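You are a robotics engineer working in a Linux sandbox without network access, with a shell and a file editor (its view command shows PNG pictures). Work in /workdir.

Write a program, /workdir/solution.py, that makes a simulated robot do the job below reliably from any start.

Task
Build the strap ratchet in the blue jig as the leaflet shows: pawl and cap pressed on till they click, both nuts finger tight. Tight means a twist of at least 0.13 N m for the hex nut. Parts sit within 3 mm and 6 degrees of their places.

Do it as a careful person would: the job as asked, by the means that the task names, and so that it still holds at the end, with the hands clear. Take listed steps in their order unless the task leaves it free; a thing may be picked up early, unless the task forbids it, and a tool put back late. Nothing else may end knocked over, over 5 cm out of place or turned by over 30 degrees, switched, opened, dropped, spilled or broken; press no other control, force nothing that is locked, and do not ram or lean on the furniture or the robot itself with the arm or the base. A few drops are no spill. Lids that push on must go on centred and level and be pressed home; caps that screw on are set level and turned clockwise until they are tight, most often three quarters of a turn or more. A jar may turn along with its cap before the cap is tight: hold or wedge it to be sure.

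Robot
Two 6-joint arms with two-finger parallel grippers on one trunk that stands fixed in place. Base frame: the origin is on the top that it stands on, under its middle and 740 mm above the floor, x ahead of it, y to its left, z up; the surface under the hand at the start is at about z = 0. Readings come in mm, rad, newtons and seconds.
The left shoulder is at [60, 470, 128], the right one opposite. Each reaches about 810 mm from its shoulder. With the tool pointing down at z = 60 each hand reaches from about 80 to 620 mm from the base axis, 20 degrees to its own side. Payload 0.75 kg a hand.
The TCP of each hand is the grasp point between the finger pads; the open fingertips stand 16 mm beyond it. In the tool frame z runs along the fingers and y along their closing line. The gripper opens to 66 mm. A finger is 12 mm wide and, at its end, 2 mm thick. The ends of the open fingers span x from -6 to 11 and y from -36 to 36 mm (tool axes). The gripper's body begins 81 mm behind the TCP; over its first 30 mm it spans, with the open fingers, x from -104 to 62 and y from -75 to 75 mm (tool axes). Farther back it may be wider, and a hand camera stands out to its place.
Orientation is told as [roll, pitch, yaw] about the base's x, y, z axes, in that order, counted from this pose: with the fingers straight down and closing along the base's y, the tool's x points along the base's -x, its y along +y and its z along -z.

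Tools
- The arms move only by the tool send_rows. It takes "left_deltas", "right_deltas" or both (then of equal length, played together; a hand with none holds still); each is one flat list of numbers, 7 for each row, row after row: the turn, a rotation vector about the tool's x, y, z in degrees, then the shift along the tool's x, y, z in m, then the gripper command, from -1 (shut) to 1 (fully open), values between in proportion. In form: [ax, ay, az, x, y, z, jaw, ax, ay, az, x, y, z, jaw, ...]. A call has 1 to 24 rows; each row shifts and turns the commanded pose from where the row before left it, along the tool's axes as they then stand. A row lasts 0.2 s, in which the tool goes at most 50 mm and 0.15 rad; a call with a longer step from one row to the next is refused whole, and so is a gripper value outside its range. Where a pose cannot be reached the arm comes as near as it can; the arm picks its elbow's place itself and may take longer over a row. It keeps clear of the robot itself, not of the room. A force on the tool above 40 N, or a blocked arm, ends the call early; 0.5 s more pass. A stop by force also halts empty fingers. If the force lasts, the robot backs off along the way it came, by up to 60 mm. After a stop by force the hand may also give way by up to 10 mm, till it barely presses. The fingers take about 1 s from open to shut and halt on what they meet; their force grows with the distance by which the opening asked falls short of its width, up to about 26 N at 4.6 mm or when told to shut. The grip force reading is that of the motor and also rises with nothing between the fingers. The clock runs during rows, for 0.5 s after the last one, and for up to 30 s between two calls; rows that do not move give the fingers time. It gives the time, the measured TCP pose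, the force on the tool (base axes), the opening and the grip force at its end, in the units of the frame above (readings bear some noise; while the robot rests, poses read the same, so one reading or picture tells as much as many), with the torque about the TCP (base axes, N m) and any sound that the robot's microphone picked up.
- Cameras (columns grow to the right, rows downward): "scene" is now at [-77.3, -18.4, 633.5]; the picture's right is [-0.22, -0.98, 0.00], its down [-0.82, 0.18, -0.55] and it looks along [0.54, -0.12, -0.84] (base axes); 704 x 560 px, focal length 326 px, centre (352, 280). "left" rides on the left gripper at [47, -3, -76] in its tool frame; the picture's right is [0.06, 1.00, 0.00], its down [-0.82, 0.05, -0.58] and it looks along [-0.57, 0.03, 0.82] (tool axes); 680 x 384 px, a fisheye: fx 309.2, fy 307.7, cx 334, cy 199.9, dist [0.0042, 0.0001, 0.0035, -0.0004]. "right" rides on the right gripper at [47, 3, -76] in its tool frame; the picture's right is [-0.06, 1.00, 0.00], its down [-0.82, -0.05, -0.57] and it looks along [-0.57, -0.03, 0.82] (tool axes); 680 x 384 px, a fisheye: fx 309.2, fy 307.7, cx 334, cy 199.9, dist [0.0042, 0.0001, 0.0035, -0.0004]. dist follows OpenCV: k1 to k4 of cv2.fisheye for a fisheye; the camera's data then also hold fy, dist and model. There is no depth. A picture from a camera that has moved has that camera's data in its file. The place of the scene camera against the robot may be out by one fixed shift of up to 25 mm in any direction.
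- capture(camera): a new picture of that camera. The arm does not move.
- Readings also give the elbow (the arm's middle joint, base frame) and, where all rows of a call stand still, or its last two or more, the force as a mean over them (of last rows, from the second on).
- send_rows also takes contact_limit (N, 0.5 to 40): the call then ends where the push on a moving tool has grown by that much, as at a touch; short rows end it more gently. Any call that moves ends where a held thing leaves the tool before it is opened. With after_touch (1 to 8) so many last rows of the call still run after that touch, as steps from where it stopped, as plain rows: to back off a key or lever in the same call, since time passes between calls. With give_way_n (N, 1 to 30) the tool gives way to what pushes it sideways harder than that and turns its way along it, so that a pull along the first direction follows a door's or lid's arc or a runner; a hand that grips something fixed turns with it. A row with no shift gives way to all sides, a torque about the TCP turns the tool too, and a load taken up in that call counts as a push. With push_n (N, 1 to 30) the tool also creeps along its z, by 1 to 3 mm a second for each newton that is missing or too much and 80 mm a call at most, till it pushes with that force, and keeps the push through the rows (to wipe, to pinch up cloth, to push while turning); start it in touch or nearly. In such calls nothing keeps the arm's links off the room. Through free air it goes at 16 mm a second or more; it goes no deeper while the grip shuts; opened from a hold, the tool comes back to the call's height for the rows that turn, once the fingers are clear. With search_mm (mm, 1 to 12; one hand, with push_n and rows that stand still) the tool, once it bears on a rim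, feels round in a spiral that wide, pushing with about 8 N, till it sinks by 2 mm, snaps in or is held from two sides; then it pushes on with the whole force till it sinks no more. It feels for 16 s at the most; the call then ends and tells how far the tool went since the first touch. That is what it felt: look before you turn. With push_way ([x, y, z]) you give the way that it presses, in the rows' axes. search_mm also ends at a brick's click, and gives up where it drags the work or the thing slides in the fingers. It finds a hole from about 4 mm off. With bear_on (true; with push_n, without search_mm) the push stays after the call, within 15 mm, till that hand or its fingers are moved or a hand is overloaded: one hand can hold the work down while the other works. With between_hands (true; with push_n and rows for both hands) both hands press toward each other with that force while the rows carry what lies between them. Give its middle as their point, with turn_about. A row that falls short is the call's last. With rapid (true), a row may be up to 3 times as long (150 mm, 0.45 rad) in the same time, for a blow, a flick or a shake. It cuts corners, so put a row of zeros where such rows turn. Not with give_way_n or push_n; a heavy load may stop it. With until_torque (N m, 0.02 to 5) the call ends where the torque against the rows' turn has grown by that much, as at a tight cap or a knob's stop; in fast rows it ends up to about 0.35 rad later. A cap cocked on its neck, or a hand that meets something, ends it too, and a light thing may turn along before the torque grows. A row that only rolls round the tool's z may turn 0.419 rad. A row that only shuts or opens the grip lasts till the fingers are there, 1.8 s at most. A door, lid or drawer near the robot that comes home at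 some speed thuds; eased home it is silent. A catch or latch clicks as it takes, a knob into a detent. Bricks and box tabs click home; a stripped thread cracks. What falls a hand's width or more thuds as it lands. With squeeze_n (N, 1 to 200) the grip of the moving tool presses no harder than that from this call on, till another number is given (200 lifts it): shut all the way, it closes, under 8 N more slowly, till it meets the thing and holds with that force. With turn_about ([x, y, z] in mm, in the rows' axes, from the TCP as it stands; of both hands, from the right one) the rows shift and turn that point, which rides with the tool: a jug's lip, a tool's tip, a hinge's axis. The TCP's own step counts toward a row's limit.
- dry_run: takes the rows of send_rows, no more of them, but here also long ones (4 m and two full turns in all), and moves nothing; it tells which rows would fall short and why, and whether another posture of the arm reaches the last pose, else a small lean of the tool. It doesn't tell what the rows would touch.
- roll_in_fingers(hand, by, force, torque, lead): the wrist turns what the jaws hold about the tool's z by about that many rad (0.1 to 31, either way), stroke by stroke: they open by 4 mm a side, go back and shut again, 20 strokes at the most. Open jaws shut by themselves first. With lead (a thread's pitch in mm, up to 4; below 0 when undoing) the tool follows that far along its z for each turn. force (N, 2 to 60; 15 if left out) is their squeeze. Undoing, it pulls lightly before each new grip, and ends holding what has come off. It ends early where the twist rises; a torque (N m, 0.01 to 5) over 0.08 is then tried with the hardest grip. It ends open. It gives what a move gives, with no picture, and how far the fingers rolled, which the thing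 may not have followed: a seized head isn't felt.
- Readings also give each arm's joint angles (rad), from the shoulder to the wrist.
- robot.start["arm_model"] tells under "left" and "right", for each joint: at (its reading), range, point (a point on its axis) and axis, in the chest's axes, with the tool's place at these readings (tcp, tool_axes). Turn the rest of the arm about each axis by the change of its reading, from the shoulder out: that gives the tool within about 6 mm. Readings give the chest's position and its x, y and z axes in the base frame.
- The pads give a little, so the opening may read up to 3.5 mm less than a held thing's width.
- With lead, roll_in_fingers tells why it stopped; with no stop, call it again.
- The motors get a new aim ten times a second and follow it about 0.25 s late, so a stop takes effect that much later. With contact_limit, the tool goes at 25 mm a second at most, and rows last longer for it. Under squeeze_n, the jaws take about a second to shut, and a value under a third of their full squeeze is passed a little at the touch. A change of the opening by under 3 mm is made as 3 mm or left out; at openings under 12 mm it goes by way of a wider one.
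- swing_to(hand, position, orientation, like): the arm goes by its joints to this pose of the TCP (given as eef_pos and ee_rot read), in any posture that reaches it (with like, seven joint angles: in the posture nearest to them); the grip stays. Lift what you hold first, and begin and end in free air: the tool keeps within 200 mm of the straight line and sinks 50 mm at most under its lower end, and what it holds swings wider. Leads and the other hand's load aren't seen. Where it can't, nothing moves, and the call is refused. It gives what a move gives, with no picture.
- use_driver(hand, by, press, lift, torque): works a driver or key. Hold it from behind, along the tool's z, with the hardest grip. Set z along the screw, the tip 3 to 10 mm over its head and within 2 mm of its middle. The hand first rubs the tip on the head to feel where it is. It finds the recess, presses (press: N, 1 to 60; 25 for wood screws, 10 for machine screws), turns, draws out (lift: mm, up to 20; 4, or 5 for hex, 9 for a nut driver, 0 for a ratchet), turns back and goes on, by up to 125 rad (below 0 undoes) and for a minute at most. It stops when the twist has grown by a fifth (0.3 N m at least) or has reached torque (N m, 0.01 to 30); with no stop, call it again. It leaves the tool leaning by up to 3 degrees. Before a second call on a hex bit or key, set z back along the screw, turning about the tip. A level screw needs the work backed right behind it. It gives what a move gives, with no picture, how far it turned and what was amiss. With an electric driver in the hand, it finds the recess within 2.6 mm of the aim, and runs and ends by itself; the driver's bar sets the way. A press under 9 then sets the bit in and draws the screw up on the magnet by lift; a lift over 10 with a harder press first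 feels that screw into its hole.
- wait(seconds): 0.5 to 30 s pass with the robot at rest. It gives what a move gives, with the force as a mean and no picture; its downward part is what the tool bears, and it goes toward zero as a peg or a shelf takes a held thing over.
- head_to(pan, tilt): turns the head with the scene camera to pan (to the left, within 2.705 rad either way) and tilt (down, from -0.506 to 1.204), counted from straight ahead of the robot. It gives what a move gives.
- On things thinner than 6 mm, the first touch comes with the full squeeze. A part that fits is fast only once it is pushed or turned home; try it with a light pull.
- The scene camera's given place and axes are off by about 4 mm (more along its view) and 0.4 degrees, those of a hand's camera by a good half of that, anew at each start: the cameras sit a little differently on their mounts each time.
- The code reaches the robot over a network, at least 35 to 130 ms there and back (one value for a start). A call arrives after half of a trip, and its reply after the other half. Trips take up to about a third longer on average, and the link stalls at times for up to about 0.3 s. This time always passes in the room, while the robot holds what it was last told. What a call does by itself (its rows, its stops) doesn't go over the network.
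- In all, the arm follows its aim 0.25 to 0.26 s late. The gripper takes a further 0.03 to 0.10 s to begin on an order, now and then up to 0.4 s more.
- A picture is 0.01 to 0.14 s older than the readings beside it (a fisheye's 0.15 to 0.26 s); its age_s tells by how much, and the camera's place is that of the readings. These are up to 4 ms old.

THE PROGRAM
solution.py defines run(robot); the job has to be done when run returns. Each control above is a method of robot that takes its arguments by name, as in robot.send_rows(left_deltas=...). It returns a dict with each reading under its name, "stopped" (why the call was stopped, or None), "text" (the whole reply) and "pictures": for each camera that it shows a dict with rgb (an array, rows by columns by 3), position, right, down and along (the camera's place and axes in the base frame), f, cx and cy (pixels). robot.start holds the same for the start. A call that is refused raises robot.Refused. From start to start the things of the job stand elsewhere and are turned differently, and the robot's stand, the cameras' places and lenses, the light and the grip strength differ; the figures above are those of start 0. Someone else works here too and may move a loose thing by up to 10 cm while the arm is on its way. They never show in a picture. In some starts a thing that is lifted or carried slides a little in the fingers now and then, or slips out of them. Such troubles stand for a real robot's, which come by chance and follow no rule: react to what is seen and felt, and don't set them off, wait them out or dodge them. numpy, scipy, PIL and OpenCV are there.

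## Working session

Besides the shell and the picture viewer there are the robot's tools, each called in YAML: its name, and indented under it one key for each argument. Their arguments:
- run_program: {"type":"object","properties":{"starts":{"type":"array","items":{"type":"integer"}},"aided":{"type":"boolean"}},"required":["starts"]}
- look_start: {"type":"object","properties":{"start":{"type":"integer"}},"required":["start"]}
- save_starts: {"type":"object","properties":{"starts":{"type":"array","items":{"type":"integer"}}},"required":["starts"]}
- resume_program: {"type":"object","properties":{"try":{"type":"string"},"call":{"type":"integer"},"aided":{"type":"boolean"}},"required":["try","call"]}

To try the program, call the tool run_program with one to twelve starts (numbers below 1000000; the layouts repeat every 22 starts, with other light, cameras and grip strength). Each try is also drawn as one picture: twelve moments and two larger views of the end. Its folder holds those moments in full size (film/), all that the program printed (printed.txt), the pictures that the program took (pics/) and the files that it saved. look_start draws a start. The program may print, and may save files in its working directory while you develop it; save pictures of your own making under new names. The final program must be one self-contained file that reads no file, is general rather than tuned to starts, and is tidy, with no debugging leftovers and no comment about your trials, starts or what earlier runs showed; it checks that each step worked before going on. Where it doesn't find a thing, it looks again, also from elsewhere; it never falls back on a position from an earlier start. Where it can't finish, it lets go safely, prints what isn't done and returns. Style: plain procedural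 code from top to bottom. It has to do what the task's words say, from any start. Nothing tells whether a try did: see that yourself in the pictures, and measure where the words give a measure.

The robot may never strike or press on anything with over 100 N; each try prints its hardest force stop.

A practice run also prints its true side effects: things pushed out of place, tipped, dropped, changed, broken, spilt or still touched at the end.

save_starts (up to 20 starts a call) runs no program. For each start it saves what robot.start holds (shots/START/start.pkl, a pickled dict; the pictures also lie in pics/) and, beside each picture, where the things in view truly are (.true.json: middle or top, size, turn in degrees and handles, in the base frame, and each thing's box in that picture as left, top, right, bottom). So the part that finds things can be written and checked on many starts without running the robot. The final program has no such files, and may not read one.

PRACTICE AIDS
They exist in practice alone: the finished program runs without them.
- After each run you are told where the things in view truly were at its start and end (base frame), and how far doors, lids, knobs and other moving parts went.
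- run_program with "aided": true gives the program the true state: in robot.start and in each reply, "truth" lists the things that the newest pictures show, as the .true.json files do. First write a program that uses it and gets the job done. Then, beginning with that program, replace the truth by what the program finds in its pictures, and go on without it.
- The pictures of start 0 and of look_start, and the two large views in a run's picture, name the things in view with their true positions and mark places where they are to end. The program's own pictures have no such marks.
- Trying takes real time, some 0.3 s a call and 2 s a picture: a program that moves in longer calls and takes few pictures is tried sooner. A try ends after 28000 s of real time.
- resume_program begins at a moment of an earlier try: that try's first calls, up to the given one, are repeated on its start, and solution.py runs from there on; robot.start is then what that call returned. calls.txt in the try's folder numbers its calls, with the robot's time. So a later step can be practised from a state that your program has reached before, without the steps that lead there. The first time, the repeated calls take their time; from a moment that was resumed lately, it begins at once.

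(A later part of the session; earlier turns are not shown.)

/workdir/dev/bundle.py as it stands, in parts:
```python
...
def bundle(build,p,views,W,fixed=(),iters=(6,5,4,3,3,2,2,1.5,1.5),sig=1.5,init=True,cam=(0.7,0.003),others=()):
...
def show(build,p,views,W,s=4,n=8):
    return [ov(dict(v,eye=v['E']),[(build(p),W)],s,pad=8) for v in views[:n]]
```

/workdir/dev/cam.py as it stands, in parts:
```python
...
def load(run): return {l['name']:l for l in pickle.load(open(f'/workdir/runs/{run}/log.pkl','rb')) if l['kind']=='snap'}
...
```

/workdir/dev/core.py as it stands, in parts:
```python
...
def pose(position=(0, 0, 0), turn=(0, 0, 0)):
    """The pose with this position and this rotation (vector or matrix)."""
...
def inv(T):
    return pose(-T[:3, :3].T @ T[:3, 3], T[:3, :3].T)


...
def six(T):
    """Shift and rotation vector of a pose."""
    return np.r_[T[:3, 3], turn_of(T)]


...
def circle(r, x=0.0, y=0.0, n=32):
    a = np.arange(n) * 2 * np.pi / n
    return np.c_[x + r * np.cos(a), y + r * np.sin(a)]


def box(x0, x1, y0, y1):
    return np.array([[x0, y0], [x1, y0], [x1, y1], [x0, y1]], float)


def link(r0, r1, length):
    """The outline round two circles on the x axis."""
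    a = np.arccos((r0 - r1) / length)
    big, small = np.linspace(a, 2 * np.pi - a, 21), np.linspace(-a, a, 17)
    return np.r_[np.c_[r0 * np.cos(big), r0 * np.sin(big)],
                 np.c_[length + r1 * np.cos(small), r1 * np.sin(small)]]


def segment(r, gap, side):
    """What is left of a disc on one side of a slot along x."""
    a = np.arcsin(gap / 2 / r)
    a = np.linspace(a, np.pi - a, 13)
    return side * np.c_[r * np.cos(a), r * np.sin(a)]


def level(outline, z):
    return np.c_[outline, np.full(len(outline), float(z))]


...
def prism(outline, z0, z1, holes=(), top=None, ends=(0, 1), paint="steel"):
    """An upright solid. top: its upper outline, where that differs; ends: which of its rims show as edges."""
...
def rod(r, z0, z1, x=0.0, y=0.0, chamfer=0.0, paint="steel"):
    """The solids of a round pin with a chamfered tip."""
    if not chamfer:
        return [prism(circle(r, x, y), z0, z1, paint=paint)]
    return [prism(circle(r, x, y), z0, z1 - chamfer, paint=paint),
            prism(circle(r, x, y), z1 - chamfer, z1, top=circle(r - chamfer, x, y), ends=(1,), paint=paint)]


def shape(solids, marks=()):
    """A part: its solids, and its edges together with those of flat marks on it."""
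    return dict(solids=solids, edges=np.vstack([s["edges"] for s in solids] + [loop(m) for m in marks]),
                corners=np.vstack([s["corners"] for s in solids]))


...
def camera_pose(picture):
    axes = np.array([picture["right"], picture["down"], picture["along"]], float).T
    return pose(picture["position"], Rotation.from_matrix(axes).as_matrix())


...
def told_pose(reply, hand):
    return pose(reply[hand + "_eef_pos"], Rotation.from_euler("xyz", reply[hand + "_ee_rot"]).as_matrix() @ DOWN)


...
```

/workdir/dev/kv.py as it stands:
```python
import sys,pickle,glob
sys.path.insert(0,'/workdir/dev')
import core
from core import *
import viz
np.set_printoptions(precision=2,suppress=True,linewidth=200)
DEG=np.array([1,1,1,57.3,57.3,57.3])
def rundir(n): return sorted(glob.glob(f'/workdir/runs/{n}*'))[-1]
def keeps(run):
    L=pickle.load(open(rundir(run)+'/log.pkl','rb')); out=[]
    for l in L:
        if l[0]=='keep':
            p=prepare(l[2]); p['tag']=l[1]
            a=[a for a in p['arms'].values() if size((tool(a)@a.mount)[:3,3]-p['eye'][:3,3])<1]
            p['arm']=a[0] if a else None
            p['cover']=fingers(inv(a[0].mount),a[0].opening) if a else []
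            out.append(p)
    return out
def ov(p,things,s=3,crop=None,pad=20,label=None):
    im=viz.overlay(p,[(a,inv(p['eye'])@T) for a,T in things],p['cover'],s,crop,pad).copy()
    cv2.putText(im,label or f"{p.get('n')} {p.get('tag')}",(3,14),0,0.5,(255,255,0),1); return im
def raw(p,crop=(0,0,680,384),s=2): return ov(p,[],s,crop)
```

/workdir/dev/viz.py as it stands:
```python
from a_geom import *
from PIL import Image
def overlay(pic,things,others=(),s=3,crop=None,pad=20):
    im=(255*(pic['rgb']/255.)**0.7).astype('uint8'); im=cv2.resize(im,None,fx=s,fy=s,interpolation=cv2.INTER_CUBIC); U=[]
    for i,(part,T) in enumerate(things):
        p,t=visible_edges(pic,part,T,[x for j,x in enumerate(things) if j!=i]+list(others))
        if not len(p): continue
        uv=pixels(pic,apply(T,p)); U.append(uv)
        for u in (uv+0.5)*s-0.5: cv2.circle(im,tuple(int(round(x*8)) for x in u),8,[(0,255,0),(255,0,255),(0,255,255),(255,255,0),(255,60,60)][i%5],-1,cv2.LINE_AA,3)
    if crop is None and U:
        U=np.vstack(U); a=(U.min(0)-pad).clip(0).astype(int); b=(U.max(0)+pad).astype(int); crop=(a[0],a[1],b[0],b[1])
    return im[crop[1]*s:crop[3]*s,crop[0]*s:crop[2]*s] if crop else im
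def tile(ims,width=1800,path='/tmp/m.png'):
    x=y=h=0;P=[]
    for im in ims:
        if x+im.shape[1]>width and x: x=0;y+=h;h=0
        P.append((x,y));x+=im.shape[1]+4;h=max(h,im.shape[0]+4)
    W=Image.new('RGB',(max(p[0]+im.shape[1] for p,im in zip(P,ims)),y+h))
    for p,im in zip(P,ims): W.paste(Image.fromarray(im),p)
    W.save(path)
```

View /tmp/m.png

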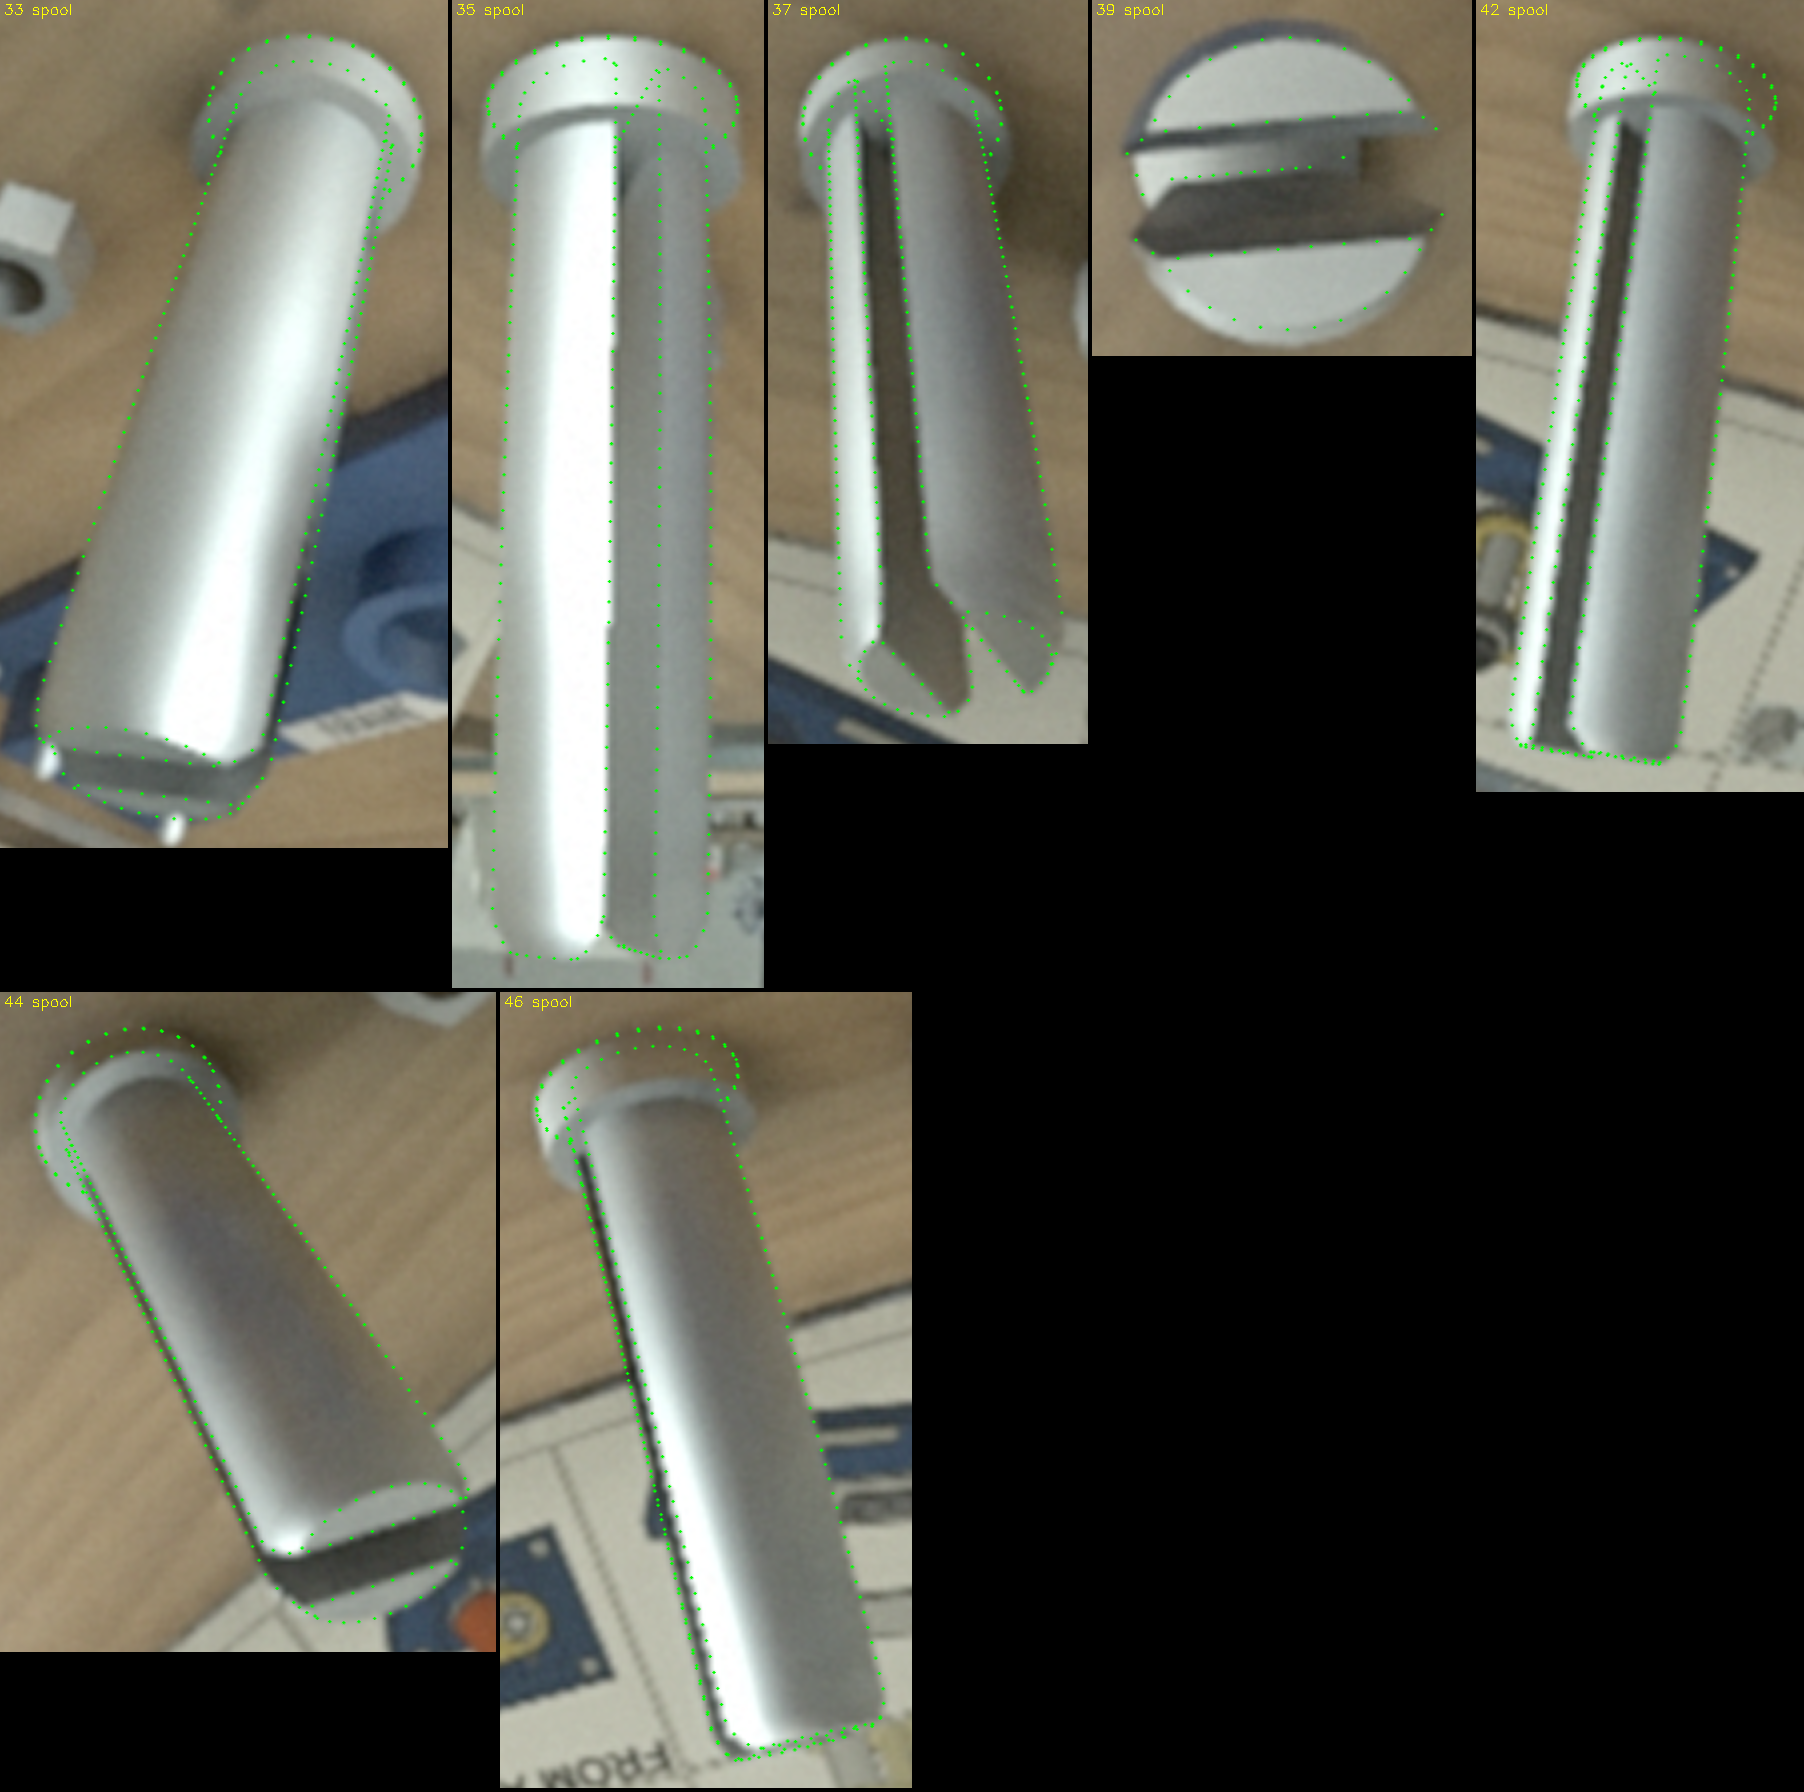

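```bash
cd /workdir/dev && cat > s2.py <<'EOF'
from bundle import *
K=keeps('013')
def V(tag): return [k for k in K if k['tag']==tag]
def spool(p):
    S=[prism(circle(p['rf']),0,p['hf'])]
    for s in(1,-1):
        S+=[prism(segment(p['r'],p['gap'],s),p['hf'],98-p['c'],ends=(0,)),prism(segment(p['r'],p['gap'],s),98-p['c'],98,top=segment(p['rt'],p['gt'],s),ends=(1,))]
    return shape(S)
def tube(p): return shape([prism(circle(p['r']),0,p['h'],holes=[circle(p['rh'])])])
def cap(p): return shape([prism(circle(p['r']),0,p['h']),prism(circle(p['r']),p['h'],13,top=circle(p['rt']),ends=(1,))])
def nut(p): return shape([prism(circle(p['r'],n=6),0,p['h'],holes=[circle(p['rh'])])])
def pawl(p):
    o=np.array([[p['x0'],p['y0']],[p['x1'],p['y1']],[p['x2'],p['y2']],[p['x3'],p['y3']]])
    return shape([prism(circle(p['r']),0,p['h'],holes=[circle(p['rh'])]),prism(o,0,p['t'])])
def wheel(p):
    a=np.arange(14)*np.pi/7
    o=np.stack([np.c_[p['rt']*np.cos(a),p['rt']*np.sin(a)],np.c_[p['rr']*np.cos(a+p['da']/24),p['rr']*np.sin(a+p['da']/24)],np.c_[p['rm']*np.cos(a+.23),p['rm']*np.sin(a+.23)]],1).reshape(-1,2)
    return shape([prism(o,0,4,holes=[segment(p['rh'],p['bar'],s) for s in(1,-1)])])
ims=[]
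for tag,b,p,kw in (('spool',spool,dict(rf=15,hf=10,r=11,gap=5,c=4,rt=9.5,gt=8.2),{}),
   ('sleeve',tube,dict(r=9.5,h=54,rh=6.3),{}),('grip',tube,dict(r=14,h=70,rh=6.3),{}),('cap',cap,dict(r=15.5,h=11,rt=13),{}),
   ('nut',nut,dict(r=10.97,h=12,rh=6.2),{}),('pawl',pawl,dict(r=8.7,h=13,rh=3.1,t=4,x0=.7,y0=-6.6,x1=28.4,y1=-13.2,x2=27.1,y2=-7.2,x3=5.2,y3=5.3),dict(fixed=('x0','x3'))),
   ('wheel',wheel,dict(rt=24.5,rr=20.8,da=.6,rm=22.8,rh=11.2,bar=3),{})):
    print(tag); v=V(tag); p,W=bundle(b,p,v,v[0]['T'],**kw)
    if tag!='spool': ims+=show(b,p,v,W,2 if tag in('grip','sleeve') else 3)
viz.tile(ims,1500)
EOF
python3 s2.py
```

```text
spool
rf=15.09(0.07) hf=9.55(0.17) r=11.11(0.03) gap=4.98(0.07) c=3.28(0.27) rt=9.55(0.08) gt=8.31(0.12)
found [0.79, 0.82, 0.89, 0.79, 0.94, 0.92, 0.93] W-truth [-2.81 -0.84 -0.27  0.    0.    0.15]
cam corr [1.65 1.01 1.21 0.31 0.13 0.21]
sleeve
r=9.44(0.05) h=53.76(0.26) rh=6.26(0.05)
found [0.9, 0.98, 0.8, 0.85, 0.99] W-truth [ 2.04  0.8   0.19 -0.    0.   -3.34]
cam corr [0.99 0.6  0.46 0.09 0.15 0.04]
grip
r=13.88(0.08) h=70.57(0.37) rh=5.97(0.09)
found [0.98, 0.99, 0.85, 0.96, 0.95] W-truth [ 1.71  0.14 -2.15 -0.   -0.    3.27]
cam corr [0.2  0.75 0.92 0.09 0.07 0.17]
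cap
r=15.28(0.07) h=12.92(0.14) rt=15.35(0.08)
found [0.85, 0.79, 1.0, 0.81, 0.55] W-truth [-2.12  0.15 -3.11  0.    0.    0.54]
cam corr [0.59 0.93 0.33 0.14 0.08 0.04]
nut
r=10.37(0.12) h=11.76(0.40) rh=5.98(0.07)
found [0.24, 0.27, 0.55, 0.56, 0.58] W-truth [ 2.   -0.63  0.51  0.   -0.   -0.16]
cam corr [0.71 0.54 0.26 0.11 0.11 0.05]
pawl
r=8.92(0.06) h=12.75(0.14) rh=3.09(0.05) t=3.68(0.16) y0=-7.32(0.30) x1=29.99(0.52) y1=-13.95(0.97) x2=28.19(0.38) y2=-7.50(0.92) y3=5.68(0.26)
found [0.93, 0.98, 0.86, 0.98, 0.91] W-truth [-0.78 -2.51  0.65 -0.    0.    0.92]
cam corr [1.   0.67 0.1  0.11 0.17 0.05]
wheel
rt=24.97(0.13) rr=21.08(0.16) da=0.52(0.22) rm=23.47(0.14) rh=11.40(0.07) bar=3.35(0.13)
found [0.3, 1.0, 0.93, 0.98] W-truth [-1.99  0.5   0.54  0.   -0.    0.33]
cam corr [0.61 0.49 0.34 0.08 0.11 0.07]
```

View /tmp/m.png

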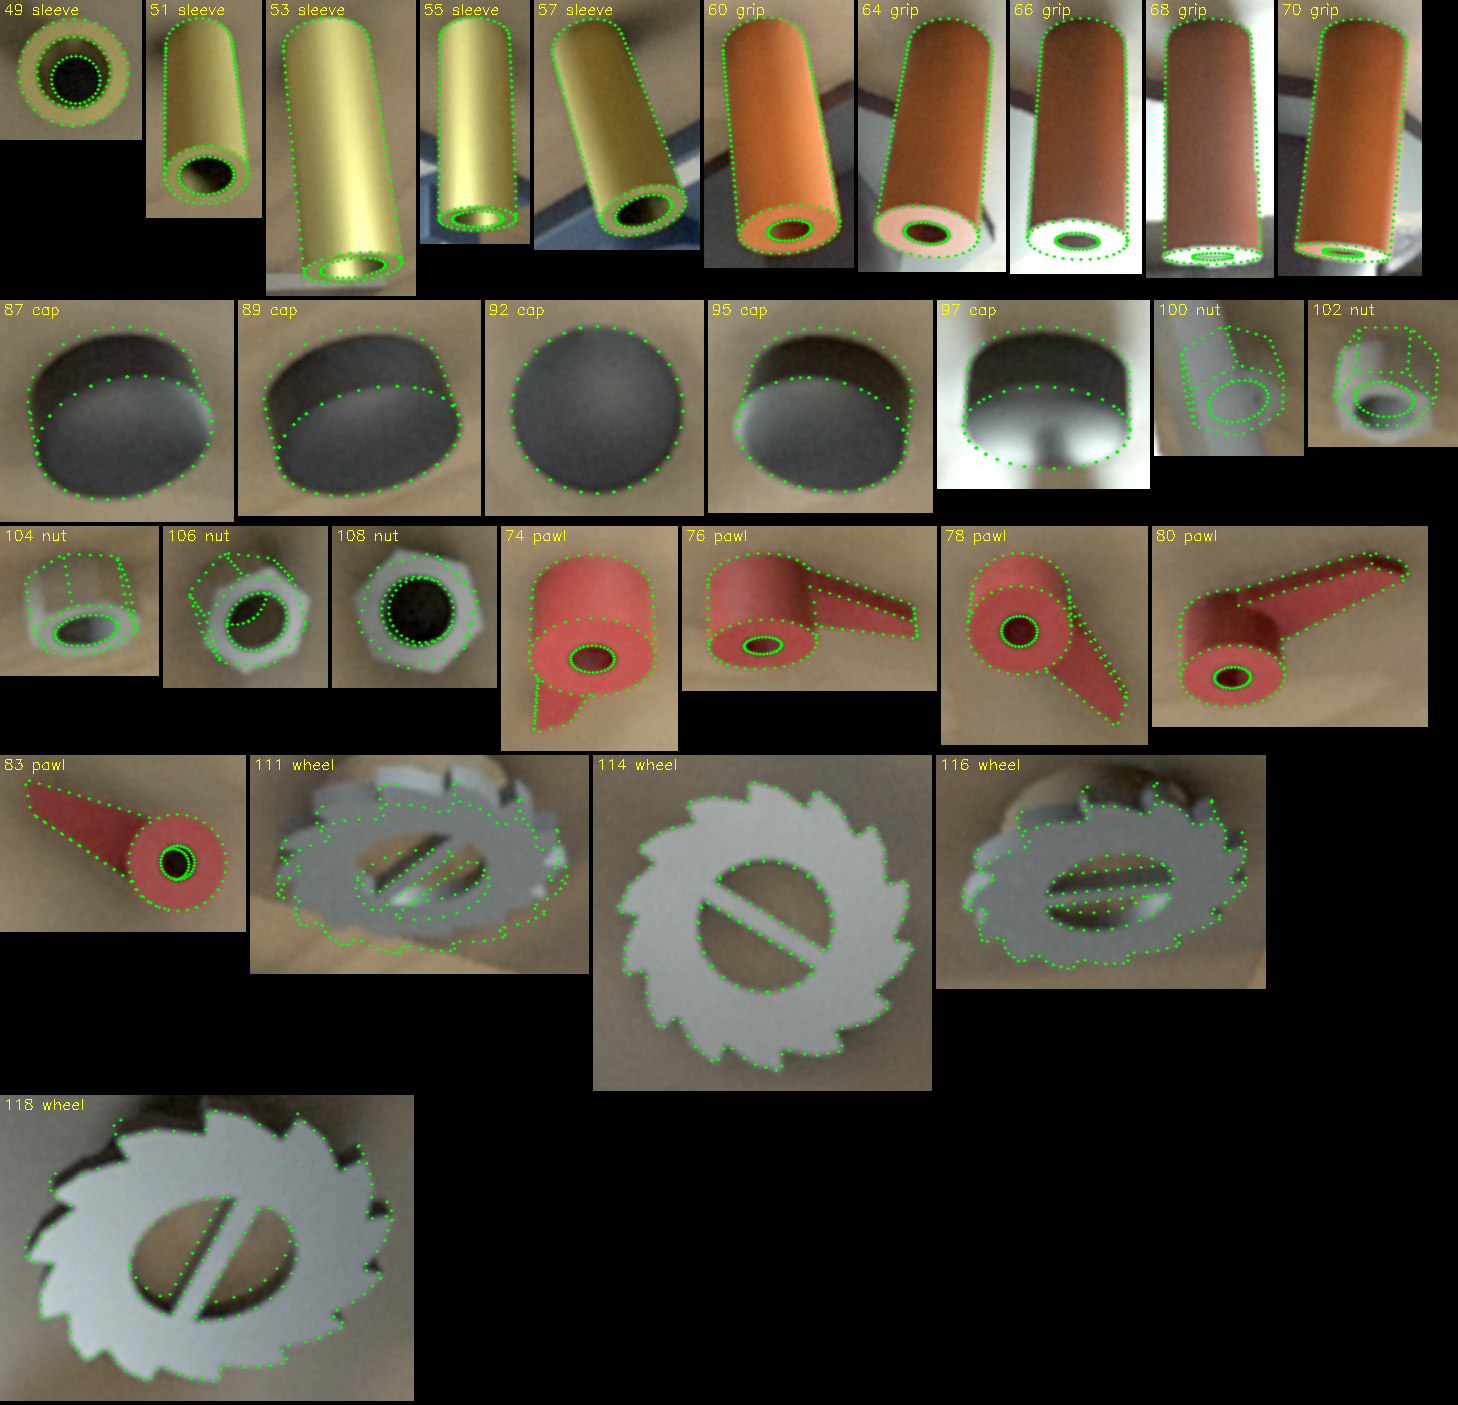

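```bash
cd /workdir/dev && cat > s3.py <<'EOF'
from kv import *
L=pickle.load(open(rundir('013')+'/log.pkl','rb'))
last=None; n=30
K={l[2]['n']:l for l in L if l[0]=='keep'}
for l in L:
    if l[0] in('keep','start'): continue
    n+=1
    if l[0]=='send_rows': last=l
    if l[0]=='capture' and n in K and n<125:
        h=l[1]['camera']; p=l[2]['pictures'][h]; a=K[n][2]['arms'][h]
        d=six(inv(told_pose(last[2],h))@camera_pose(p)@inv(a.told_mount))*DEG
        r=np.array(last[1][h+'_deltas']).reshape(-1,7)[-1]
        print(n,K[n][1],d,'age',p.get('age_s'),'last row',r[3:6]*1000, [k for k in l[2] if k not in('pictures',)][:3] if n<34 else '')
EOF
python3 s3.py | head -60
```

```text
33 spool [-2.53  1.98  0.8   0.03 -0.12  0.12] age 0.223 last row [ 6.81  3.79 15.89] ['stopped', 'text', 'taken']
35 spool [-1.25  1.4  -0.14  0.14 -0.11  0.22] age 0.201 last row [13.13  0.42 11.48] 
37 spool [0.39 0.85 0.71 0.2  0.01 0.06] age 0.199 last row [ 7.85 -0.78 18.3 ] 
39 spool [-0.21 -0.55  0.48 -0.12 -0.05  0.07] age 0.225 last row [-6.06  5.05 15.38] 
42 spool [-0.29  0.73 -0.97  0.05 -0.06 -0.  ] age 0.208 last row [12.87  3.   12.98] 
44 spool [-0.6  -1.02 -0.25  0.06 -0.07  0.07] age 0.232 last row [ 2.86 -4.79 16.81] 
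46 spool [-0.52 -0.46 -0.8   0.16 -0.07  0.02] age 0.219 last row [14.98 -3.45 12.07] 
49 sleeve [-2.84 -0.7   0.02  0.08  0.01  0.11] age 0.226 last row [-5.49  0.59 18.94] 
51 sleeve [-2.63  0.93  1.    0.12 -0.08  0.02] age 0.204 last row [ 8.8  -3.44 15.17] 
53 sleeve [-1.66  1.89  0.43  0.12 -0.09  0.09] age 0.213 last row [13.12 -1.83 11.55] 
55 sleeve [-0.53  1.75 -0.47  0.09 -0.04 -0.12] age 0.226 last row [13.48  0.33 12.52] 
57 sleeve [-0.52 -0.76 -0.18  0.09 -0.05  0.05] age 0.225 last row [ 9.85 -3.56 15.16] 
60 grip [-2.72  0.32  1.26  0.13 -0.13  0.04] age 0.217 last row [ 9.05 -1.27 14.04] 
64 grip [-1.84 -1.25  1.22  0.04 -0.1   0.  ] age 0.232 last row [ 8.87  2.73 14.59] 
66 grip [-1.22 -1.45  0.88  0.15 -0.03  0.04] age 0.202 last row [10.74  1.65 15.39] 
68 grip [-1.74 -1.34  1.01  0.12 -0.07 -0.03] age 0.218 last row [11.71  0.8  12.9 ] 
70 grip [-2.02 -0.95  1.65  0.02 -0.06 -0.03] age 0.214 last row [13.93  2.68 11.94] 
74 pawl [-1.84  1.54  0.78  0.07 -0.13  0.07] age 0.214 last row [11.69 -1.33 12.69] 
76 pawl [-0.46  0.98 -0.8   0.16 -0.12  0.21] age 0.204 last row [12.88 -0.83 12.  ] 
78 pawl [-0.34  1.59  0.3   0.06 -0.03  0.03] age 0.204 last row [ 1.47 -0.67 18.7 ] 
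80 pawl [-0.28 -0.5  -0.52  0.13 -0.04 -0.06] age 0.227 last row [11.51 -0.25 14.47] 
83 pawl [-2.67 -0.72 -0.11  0.06 -0.11  0.03] age 0.2 last row [-7.6   0.48 17.81] 
87 cap [-2.89 -0.29  1.17  0.05 -0.11 -0.02] age 0.215 last row [ 8.13 -2.46 14.82] 
89 cap [-2.28  1.03  1.96  0.02 -0.03  0.03] age 0.202 last row [13.68 -3.75 12.3 ] 
92 cap [-0.47  1.4   0.99  0.09 -0.01 -0.03] age 0.218 last row [-4.42 -0.8  18.57] 
95 cap [-0.18 -0.69  0.29  0.1   0.01  0.01] age 0.202 last row [ 8.79  3.95 16.59] 
97 cap [-1.01 -1.48  0.78  0.1   0.01 -0.04] age 0.225 last row [14.18  1.92 13.53] 
100 nut [-0.53  1.49 -0.33  0.05 -0.05  0.05] age 0.215 last row [10.21 -3.96 15.91] 
102 nut [-0.92  0.19 -0.5   0.09 -0.36  0.16] age 0.213 last row [ 8.65  2.21 16.65] 
104 nut [-0.46 -0.49 -0.59  0.08 -0.08  0.01] age 0.232 last row [13.76 -1.71 11.39] 
106 nut [-1.42 -1.59  0.61  0.12 -0.11 -0.01] age 0.22 last row [ 2.16 -1.33 18.66] 
108 nut [-2.18 -1.16  0.2   0.14 -0.03  0.02] age 0.207 last row [ 3.2   4.07 16.84] 
111 wheel [-1.88  1.68  1.12  0.08 -0.08  0.05] age 0.231 last row [12.31 -0.68 12.02] 
114 wheel [ 0.2   0.76  1.28  0.01 -0.03 -0.01] age 0.214 last row [-6.2  -0.64 18.68] 
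116 wheel [ 0.03 -0.13 -0.46  0.09 -0.08 -0.06] age 0.225 last row [10.16 -2.66 15.46] 
118 wheel [-1.19 -1.51  0.05  0.12 -0.03  0.01] age 0.226 last row [10.13 -2.19 15.39] 
122 jig [-2.38  1.25  1.07  0.02 -0.11  0.02] age 0.225 last row [ 4.74 -4.55 18.69] 
```

```bash
cd /workdir/dev && cat > s4.py <<'EOF'
from bundle import *
K=keeps('013')
def V(tag): return [k for k in K if k['tag']==tag]
def stud(p,top,x): return [prism(circle(p['rs'],x),4,top-p['th']),prism(circle(p['rth'],x),top-p['th'],top-p['c'],ends=(1,)),prism(circle(p['rth'],x),top-p['c'],top,top=circle(p['rtip'],x),ends=(1,))]
def lha(p): return shape([prism(link(p['r0'],p['r1'],p['L']),0,4,holes=[circle(p['rh'])]),prism(box(p['b0'],p['b1'],-p['bw'],p['bw']),4,p['bh'])]+stud(p,p['top'],p['L']))
def lfp(p): return shape([prism(link(p['r0'],p['r1'],p['L']),0,4,holes=[circle(p['rh'])]),prism(box(p['b0'],p['b1'],-p['bw'],p['bw']),4,p['bh'])]+stud(p,p['top'],p['L']))
def ufp(p): return shape([prism(link(p['r0'],p['r1'],p['L']),0,4,holes=[circle(p['rh']),circle(p['rs'],p['L'])])]+rod(p['pr'],4,p['top'],p['px'],p['py'],p['c']))
def uha(p): return shape([prism(link(p['r0'],p['r1'],p['L']),0,4,holes=[circle(p['rh']),circle(p['rs'],p['L'])])])
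def nut(p): return shape([prism(circle(p['r'],n=6)[::-1,::-1],0,p['h'],holes=[circle(p['rh'])])])
def cap(p): return shape([prism(circle(p['r']),0,p['h']),prism(circle(p['r']),p['h'],13,top=circle(p['rt']),ends=())])
def jig(p):
    z=p['z']; h=p['h']; fh=p['fh']; hh=p['hh']
    S=[prism(box(p['x0'],p['x1'],-p['w'],p['w']),0,z,paint='blue'),
       prism(circle(p['ro']),z,p['fl'],ends=(0,),paint='blue'),prism(circle(p['ro']),p['fl'],h,holes=[circle(p['ri'])],ends=(1,),paint='blue'),
       prism(box(p['fa'],p['fb'],-p['fw'],p['fw']),z,fh,paint='blue'),
       prism(box(p['ha'],p['hb'],-p['fw'],p['fw']),z,hh,paint='blue')]
    for s in(-1,1):
        S+=rod(p['pr'],fh,fh+p['ph'],p['fx'],s*p['fy'],chamfer=p['pc'])+rod(p['pr'],hh,hh+p['ph'],p['hx'],s*p['fy'],chamfer=p['pc'])
        for x in(p['sx0'],p['sx1']): S+=[prism(circle(p['sr'],x,s*p['sy']),z,z+p['sh'],ends=(1,))]
    return shape(S,[level(circle(p['ri']),p['fl']),level(box(p['l0'],p['l1'],p['ly0'],p['ly1']),p['lz']),level(box(p['l2'],p['l3'],p['ly0'],p['ly1']),p['lz'])])
ims=[]
st=dict(rs=5.8,th=18,rth=5.8,c=1.3,rtip=4.6)
for tag,b,p,kw in (('lower handle arm',lha,dict(r0=20,r1=15,L=115,rh=11.3,b0=28,b1=62,bw=9,bh=8,top=93,**st),dict(fixed=('L','top'))),
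   ('lower frame plate',lfp,dict(r0=21,r1=15,L=100,rh=11.3,b0=22,b1=26,bw=17,bh=58,top=76,**st),dict(fixed=('L','top'))),
   ('upper frame plate',ufp,dict(r0=21,r1=15,L=100,rh=11.3,rs=6.3,pr=2.8,top=14,px=55,py=-4,c=1),dict(fixed=('L',))),
   ('upper handle arm',uha,dict(r0=20,r1=15,L=115,rh=11.3,rs=6.3),dict(fixed=('L',))),
   ('nut',nut,dict(r=10.97,h=12,rh=6.2),{}),('cap',cap,dict(r=15.5,h=10,rt=6),dict(init=False,fixed=('rt',))),
   ('jig',jig,dict(z=10,h=24,fl=14,x0=-134.3,x1=149.1,w=39.7,ro=20.9,ri=15.4,fa=-115.7,fb=-83.6,fw=24.7,fh=32,ha=99.4,hb=130.4,hh=24,pr=2.9,ph=7.5,pc=1.9,fx=-100,fy=19.15,hx=115,sx0=-124.6,sx1=140.2,sy=31,sr=4.56,sh=2.1,l0=-77,l1=-26.9,l2=34.8,l3=84.9,ly0=-38,ly1=-25.8,lz=11),dict(fixed=('fx','hx','h')))):
    print(tag); v=V(tag)
    if tag=='nut': v=v[1:]
    p,W=bundle(b,p,v,v[0]['T']@pose((-2.1,0,0) if tag=='cap' else (0,0,0)),cam=(1.4,0.003),iters=(7,6,5,4,3,3,2,2,1.5,1.5),**kw)
    if tag in('nut','cap'): ims+=show(b,p,v,W,3)
    elif 'lower' in tag: ims+=show(b,p,v[1::3],W,2)
viz.tile(ims,1500)
EOF
python3 s4.py
```

```text
lower handle arm
r0=20.12(0.04) r1=15.22(0.05) rh=11.43(0.04) b0=26.16(0.08) b1=61.32(0.09) bw=9.00(0.04) bh=7.43(0.07) rs=5.91(0.03) th=17.87(0.11) rth=5.27(0.06) c=0.09(0.08) rtip=4.94(0.06)
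found [0.85, 0.95, 0.92, 0.88, 0.95, 0.89, 0.91, 0.87, 0.85, 0.93] W-truth [-2.14  1.12 -0.59  0.    0.   -0.52]
cam corr [0.74 1.15 1.31 0.16 0.16 0.33]
lower frame plate
r0=21.04(0.05) r1=15.03(0.04) rh=11.47(0.05) b0=22.06(0.07) b1=25.69(0.07) bw=16.85(0.05) bh=57.77(0.09) rs=5.89(0.03) th=17.08(0.09) rth=5.79(0.04) c=1.62(0.11) rtip=4.96(0.05)
found [0.81, 0.95, 0.94, 0.95, 0.93, 0.9, 0.92, 0.95, 0.77] W-truth [ 2.07  0.28 -0.77 -0.   -0.   -0.55]
cam corr [0.9  1.6  1.25 0.14 0.29 0.23]
upper frame plate
r0=21.11(0.05) r1=15.06(0.05) rh=11.45(0.06) rs=6.43(0.05) pr=2.99(0.04) top=13.97(0.08) px=54.96(0.08) py=-4.03(0.06) c=1.31(0.07)
found [0.93, 0.91, 0.96, 0.85, 0.94] W-truth [ 2.18  0.3  -0.89 -0.   -0.   -0.43]
cam corr [0.75 1.15 0.39 0.22 0.18 0.19]
upper handle arm
r0=20.10(0.06) r1=15.10(0.05) rh=11.49(0.06) rs=6.48(0.04)
found [0.96, 0.96, 0.96, 0.97, 0.96] W-truth [-2.46  0.46 -1.4   0.    0.   -0.47]
cam corr [0.46 1.73 0.76 0.21 0.12 0.12]
nut
r=11.02(0.11) h=11.97(0.30) rh=5.98(0.07)
found [0.9, 0.91, 0.8, 0.85] W-truth [ 1.67 -1.23  0.76  0.    0.    0.11]
cam corr [1.11 2.51 0.67 0.14 0.06 0.01]
cap
r=15.32(0.10) h=11.14(0.18)
found [0.95, 0.97, 1.0, 0.98, 0.9] W-truth [-0.22  0.15 -1.26  0.    0.    0.44]
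cam corr [0.94 1.49 0.37 0.05 0.03 0.02]
jig
z=9.92(0.05) fl=14.88(0.11) x0=-135.10(0.09) x1=149.47(0.09) w=39.71(0.03) ro=20.97(0.03) ri=15.31(0.04) fa=-116.03(0.07) fb=-85.02(0.05) fw=24.82(0.04) fh=32.78(0.06) ha=99.37(0.06) hb=129.67(0.08) hh=24.50(0.06) pr=2.74(0.02) ph=7.36(0.04) pc=2.46(0.03) fy=19.23(0.03) sx0=-125.09(0.09) sx1=140.03(0.08) sy=30.98(0.05) sr=4.80(0.03) sh=2.29(0.07) l0=-77.31(0.10) l1=-26.90(0.10) l2=34.73(0.12) l3=84.87(0.10) ly0=-38.15(0.04) ly1=-25.81(0.04) lz=11.06(0.05)
found [0.75, 0.78, 0.9, 0.78, 0.84, 0.74, 0.84, 0.82, 0.79, 0.81, 0.84, 0.78, 0.82, 0.78, 0.84] W-truth [ 0.3  -0.37 -0.75  0.    0.    0.07]
cam corr [0.98 1.44 1.68 0.36 0.45 0.28]
```

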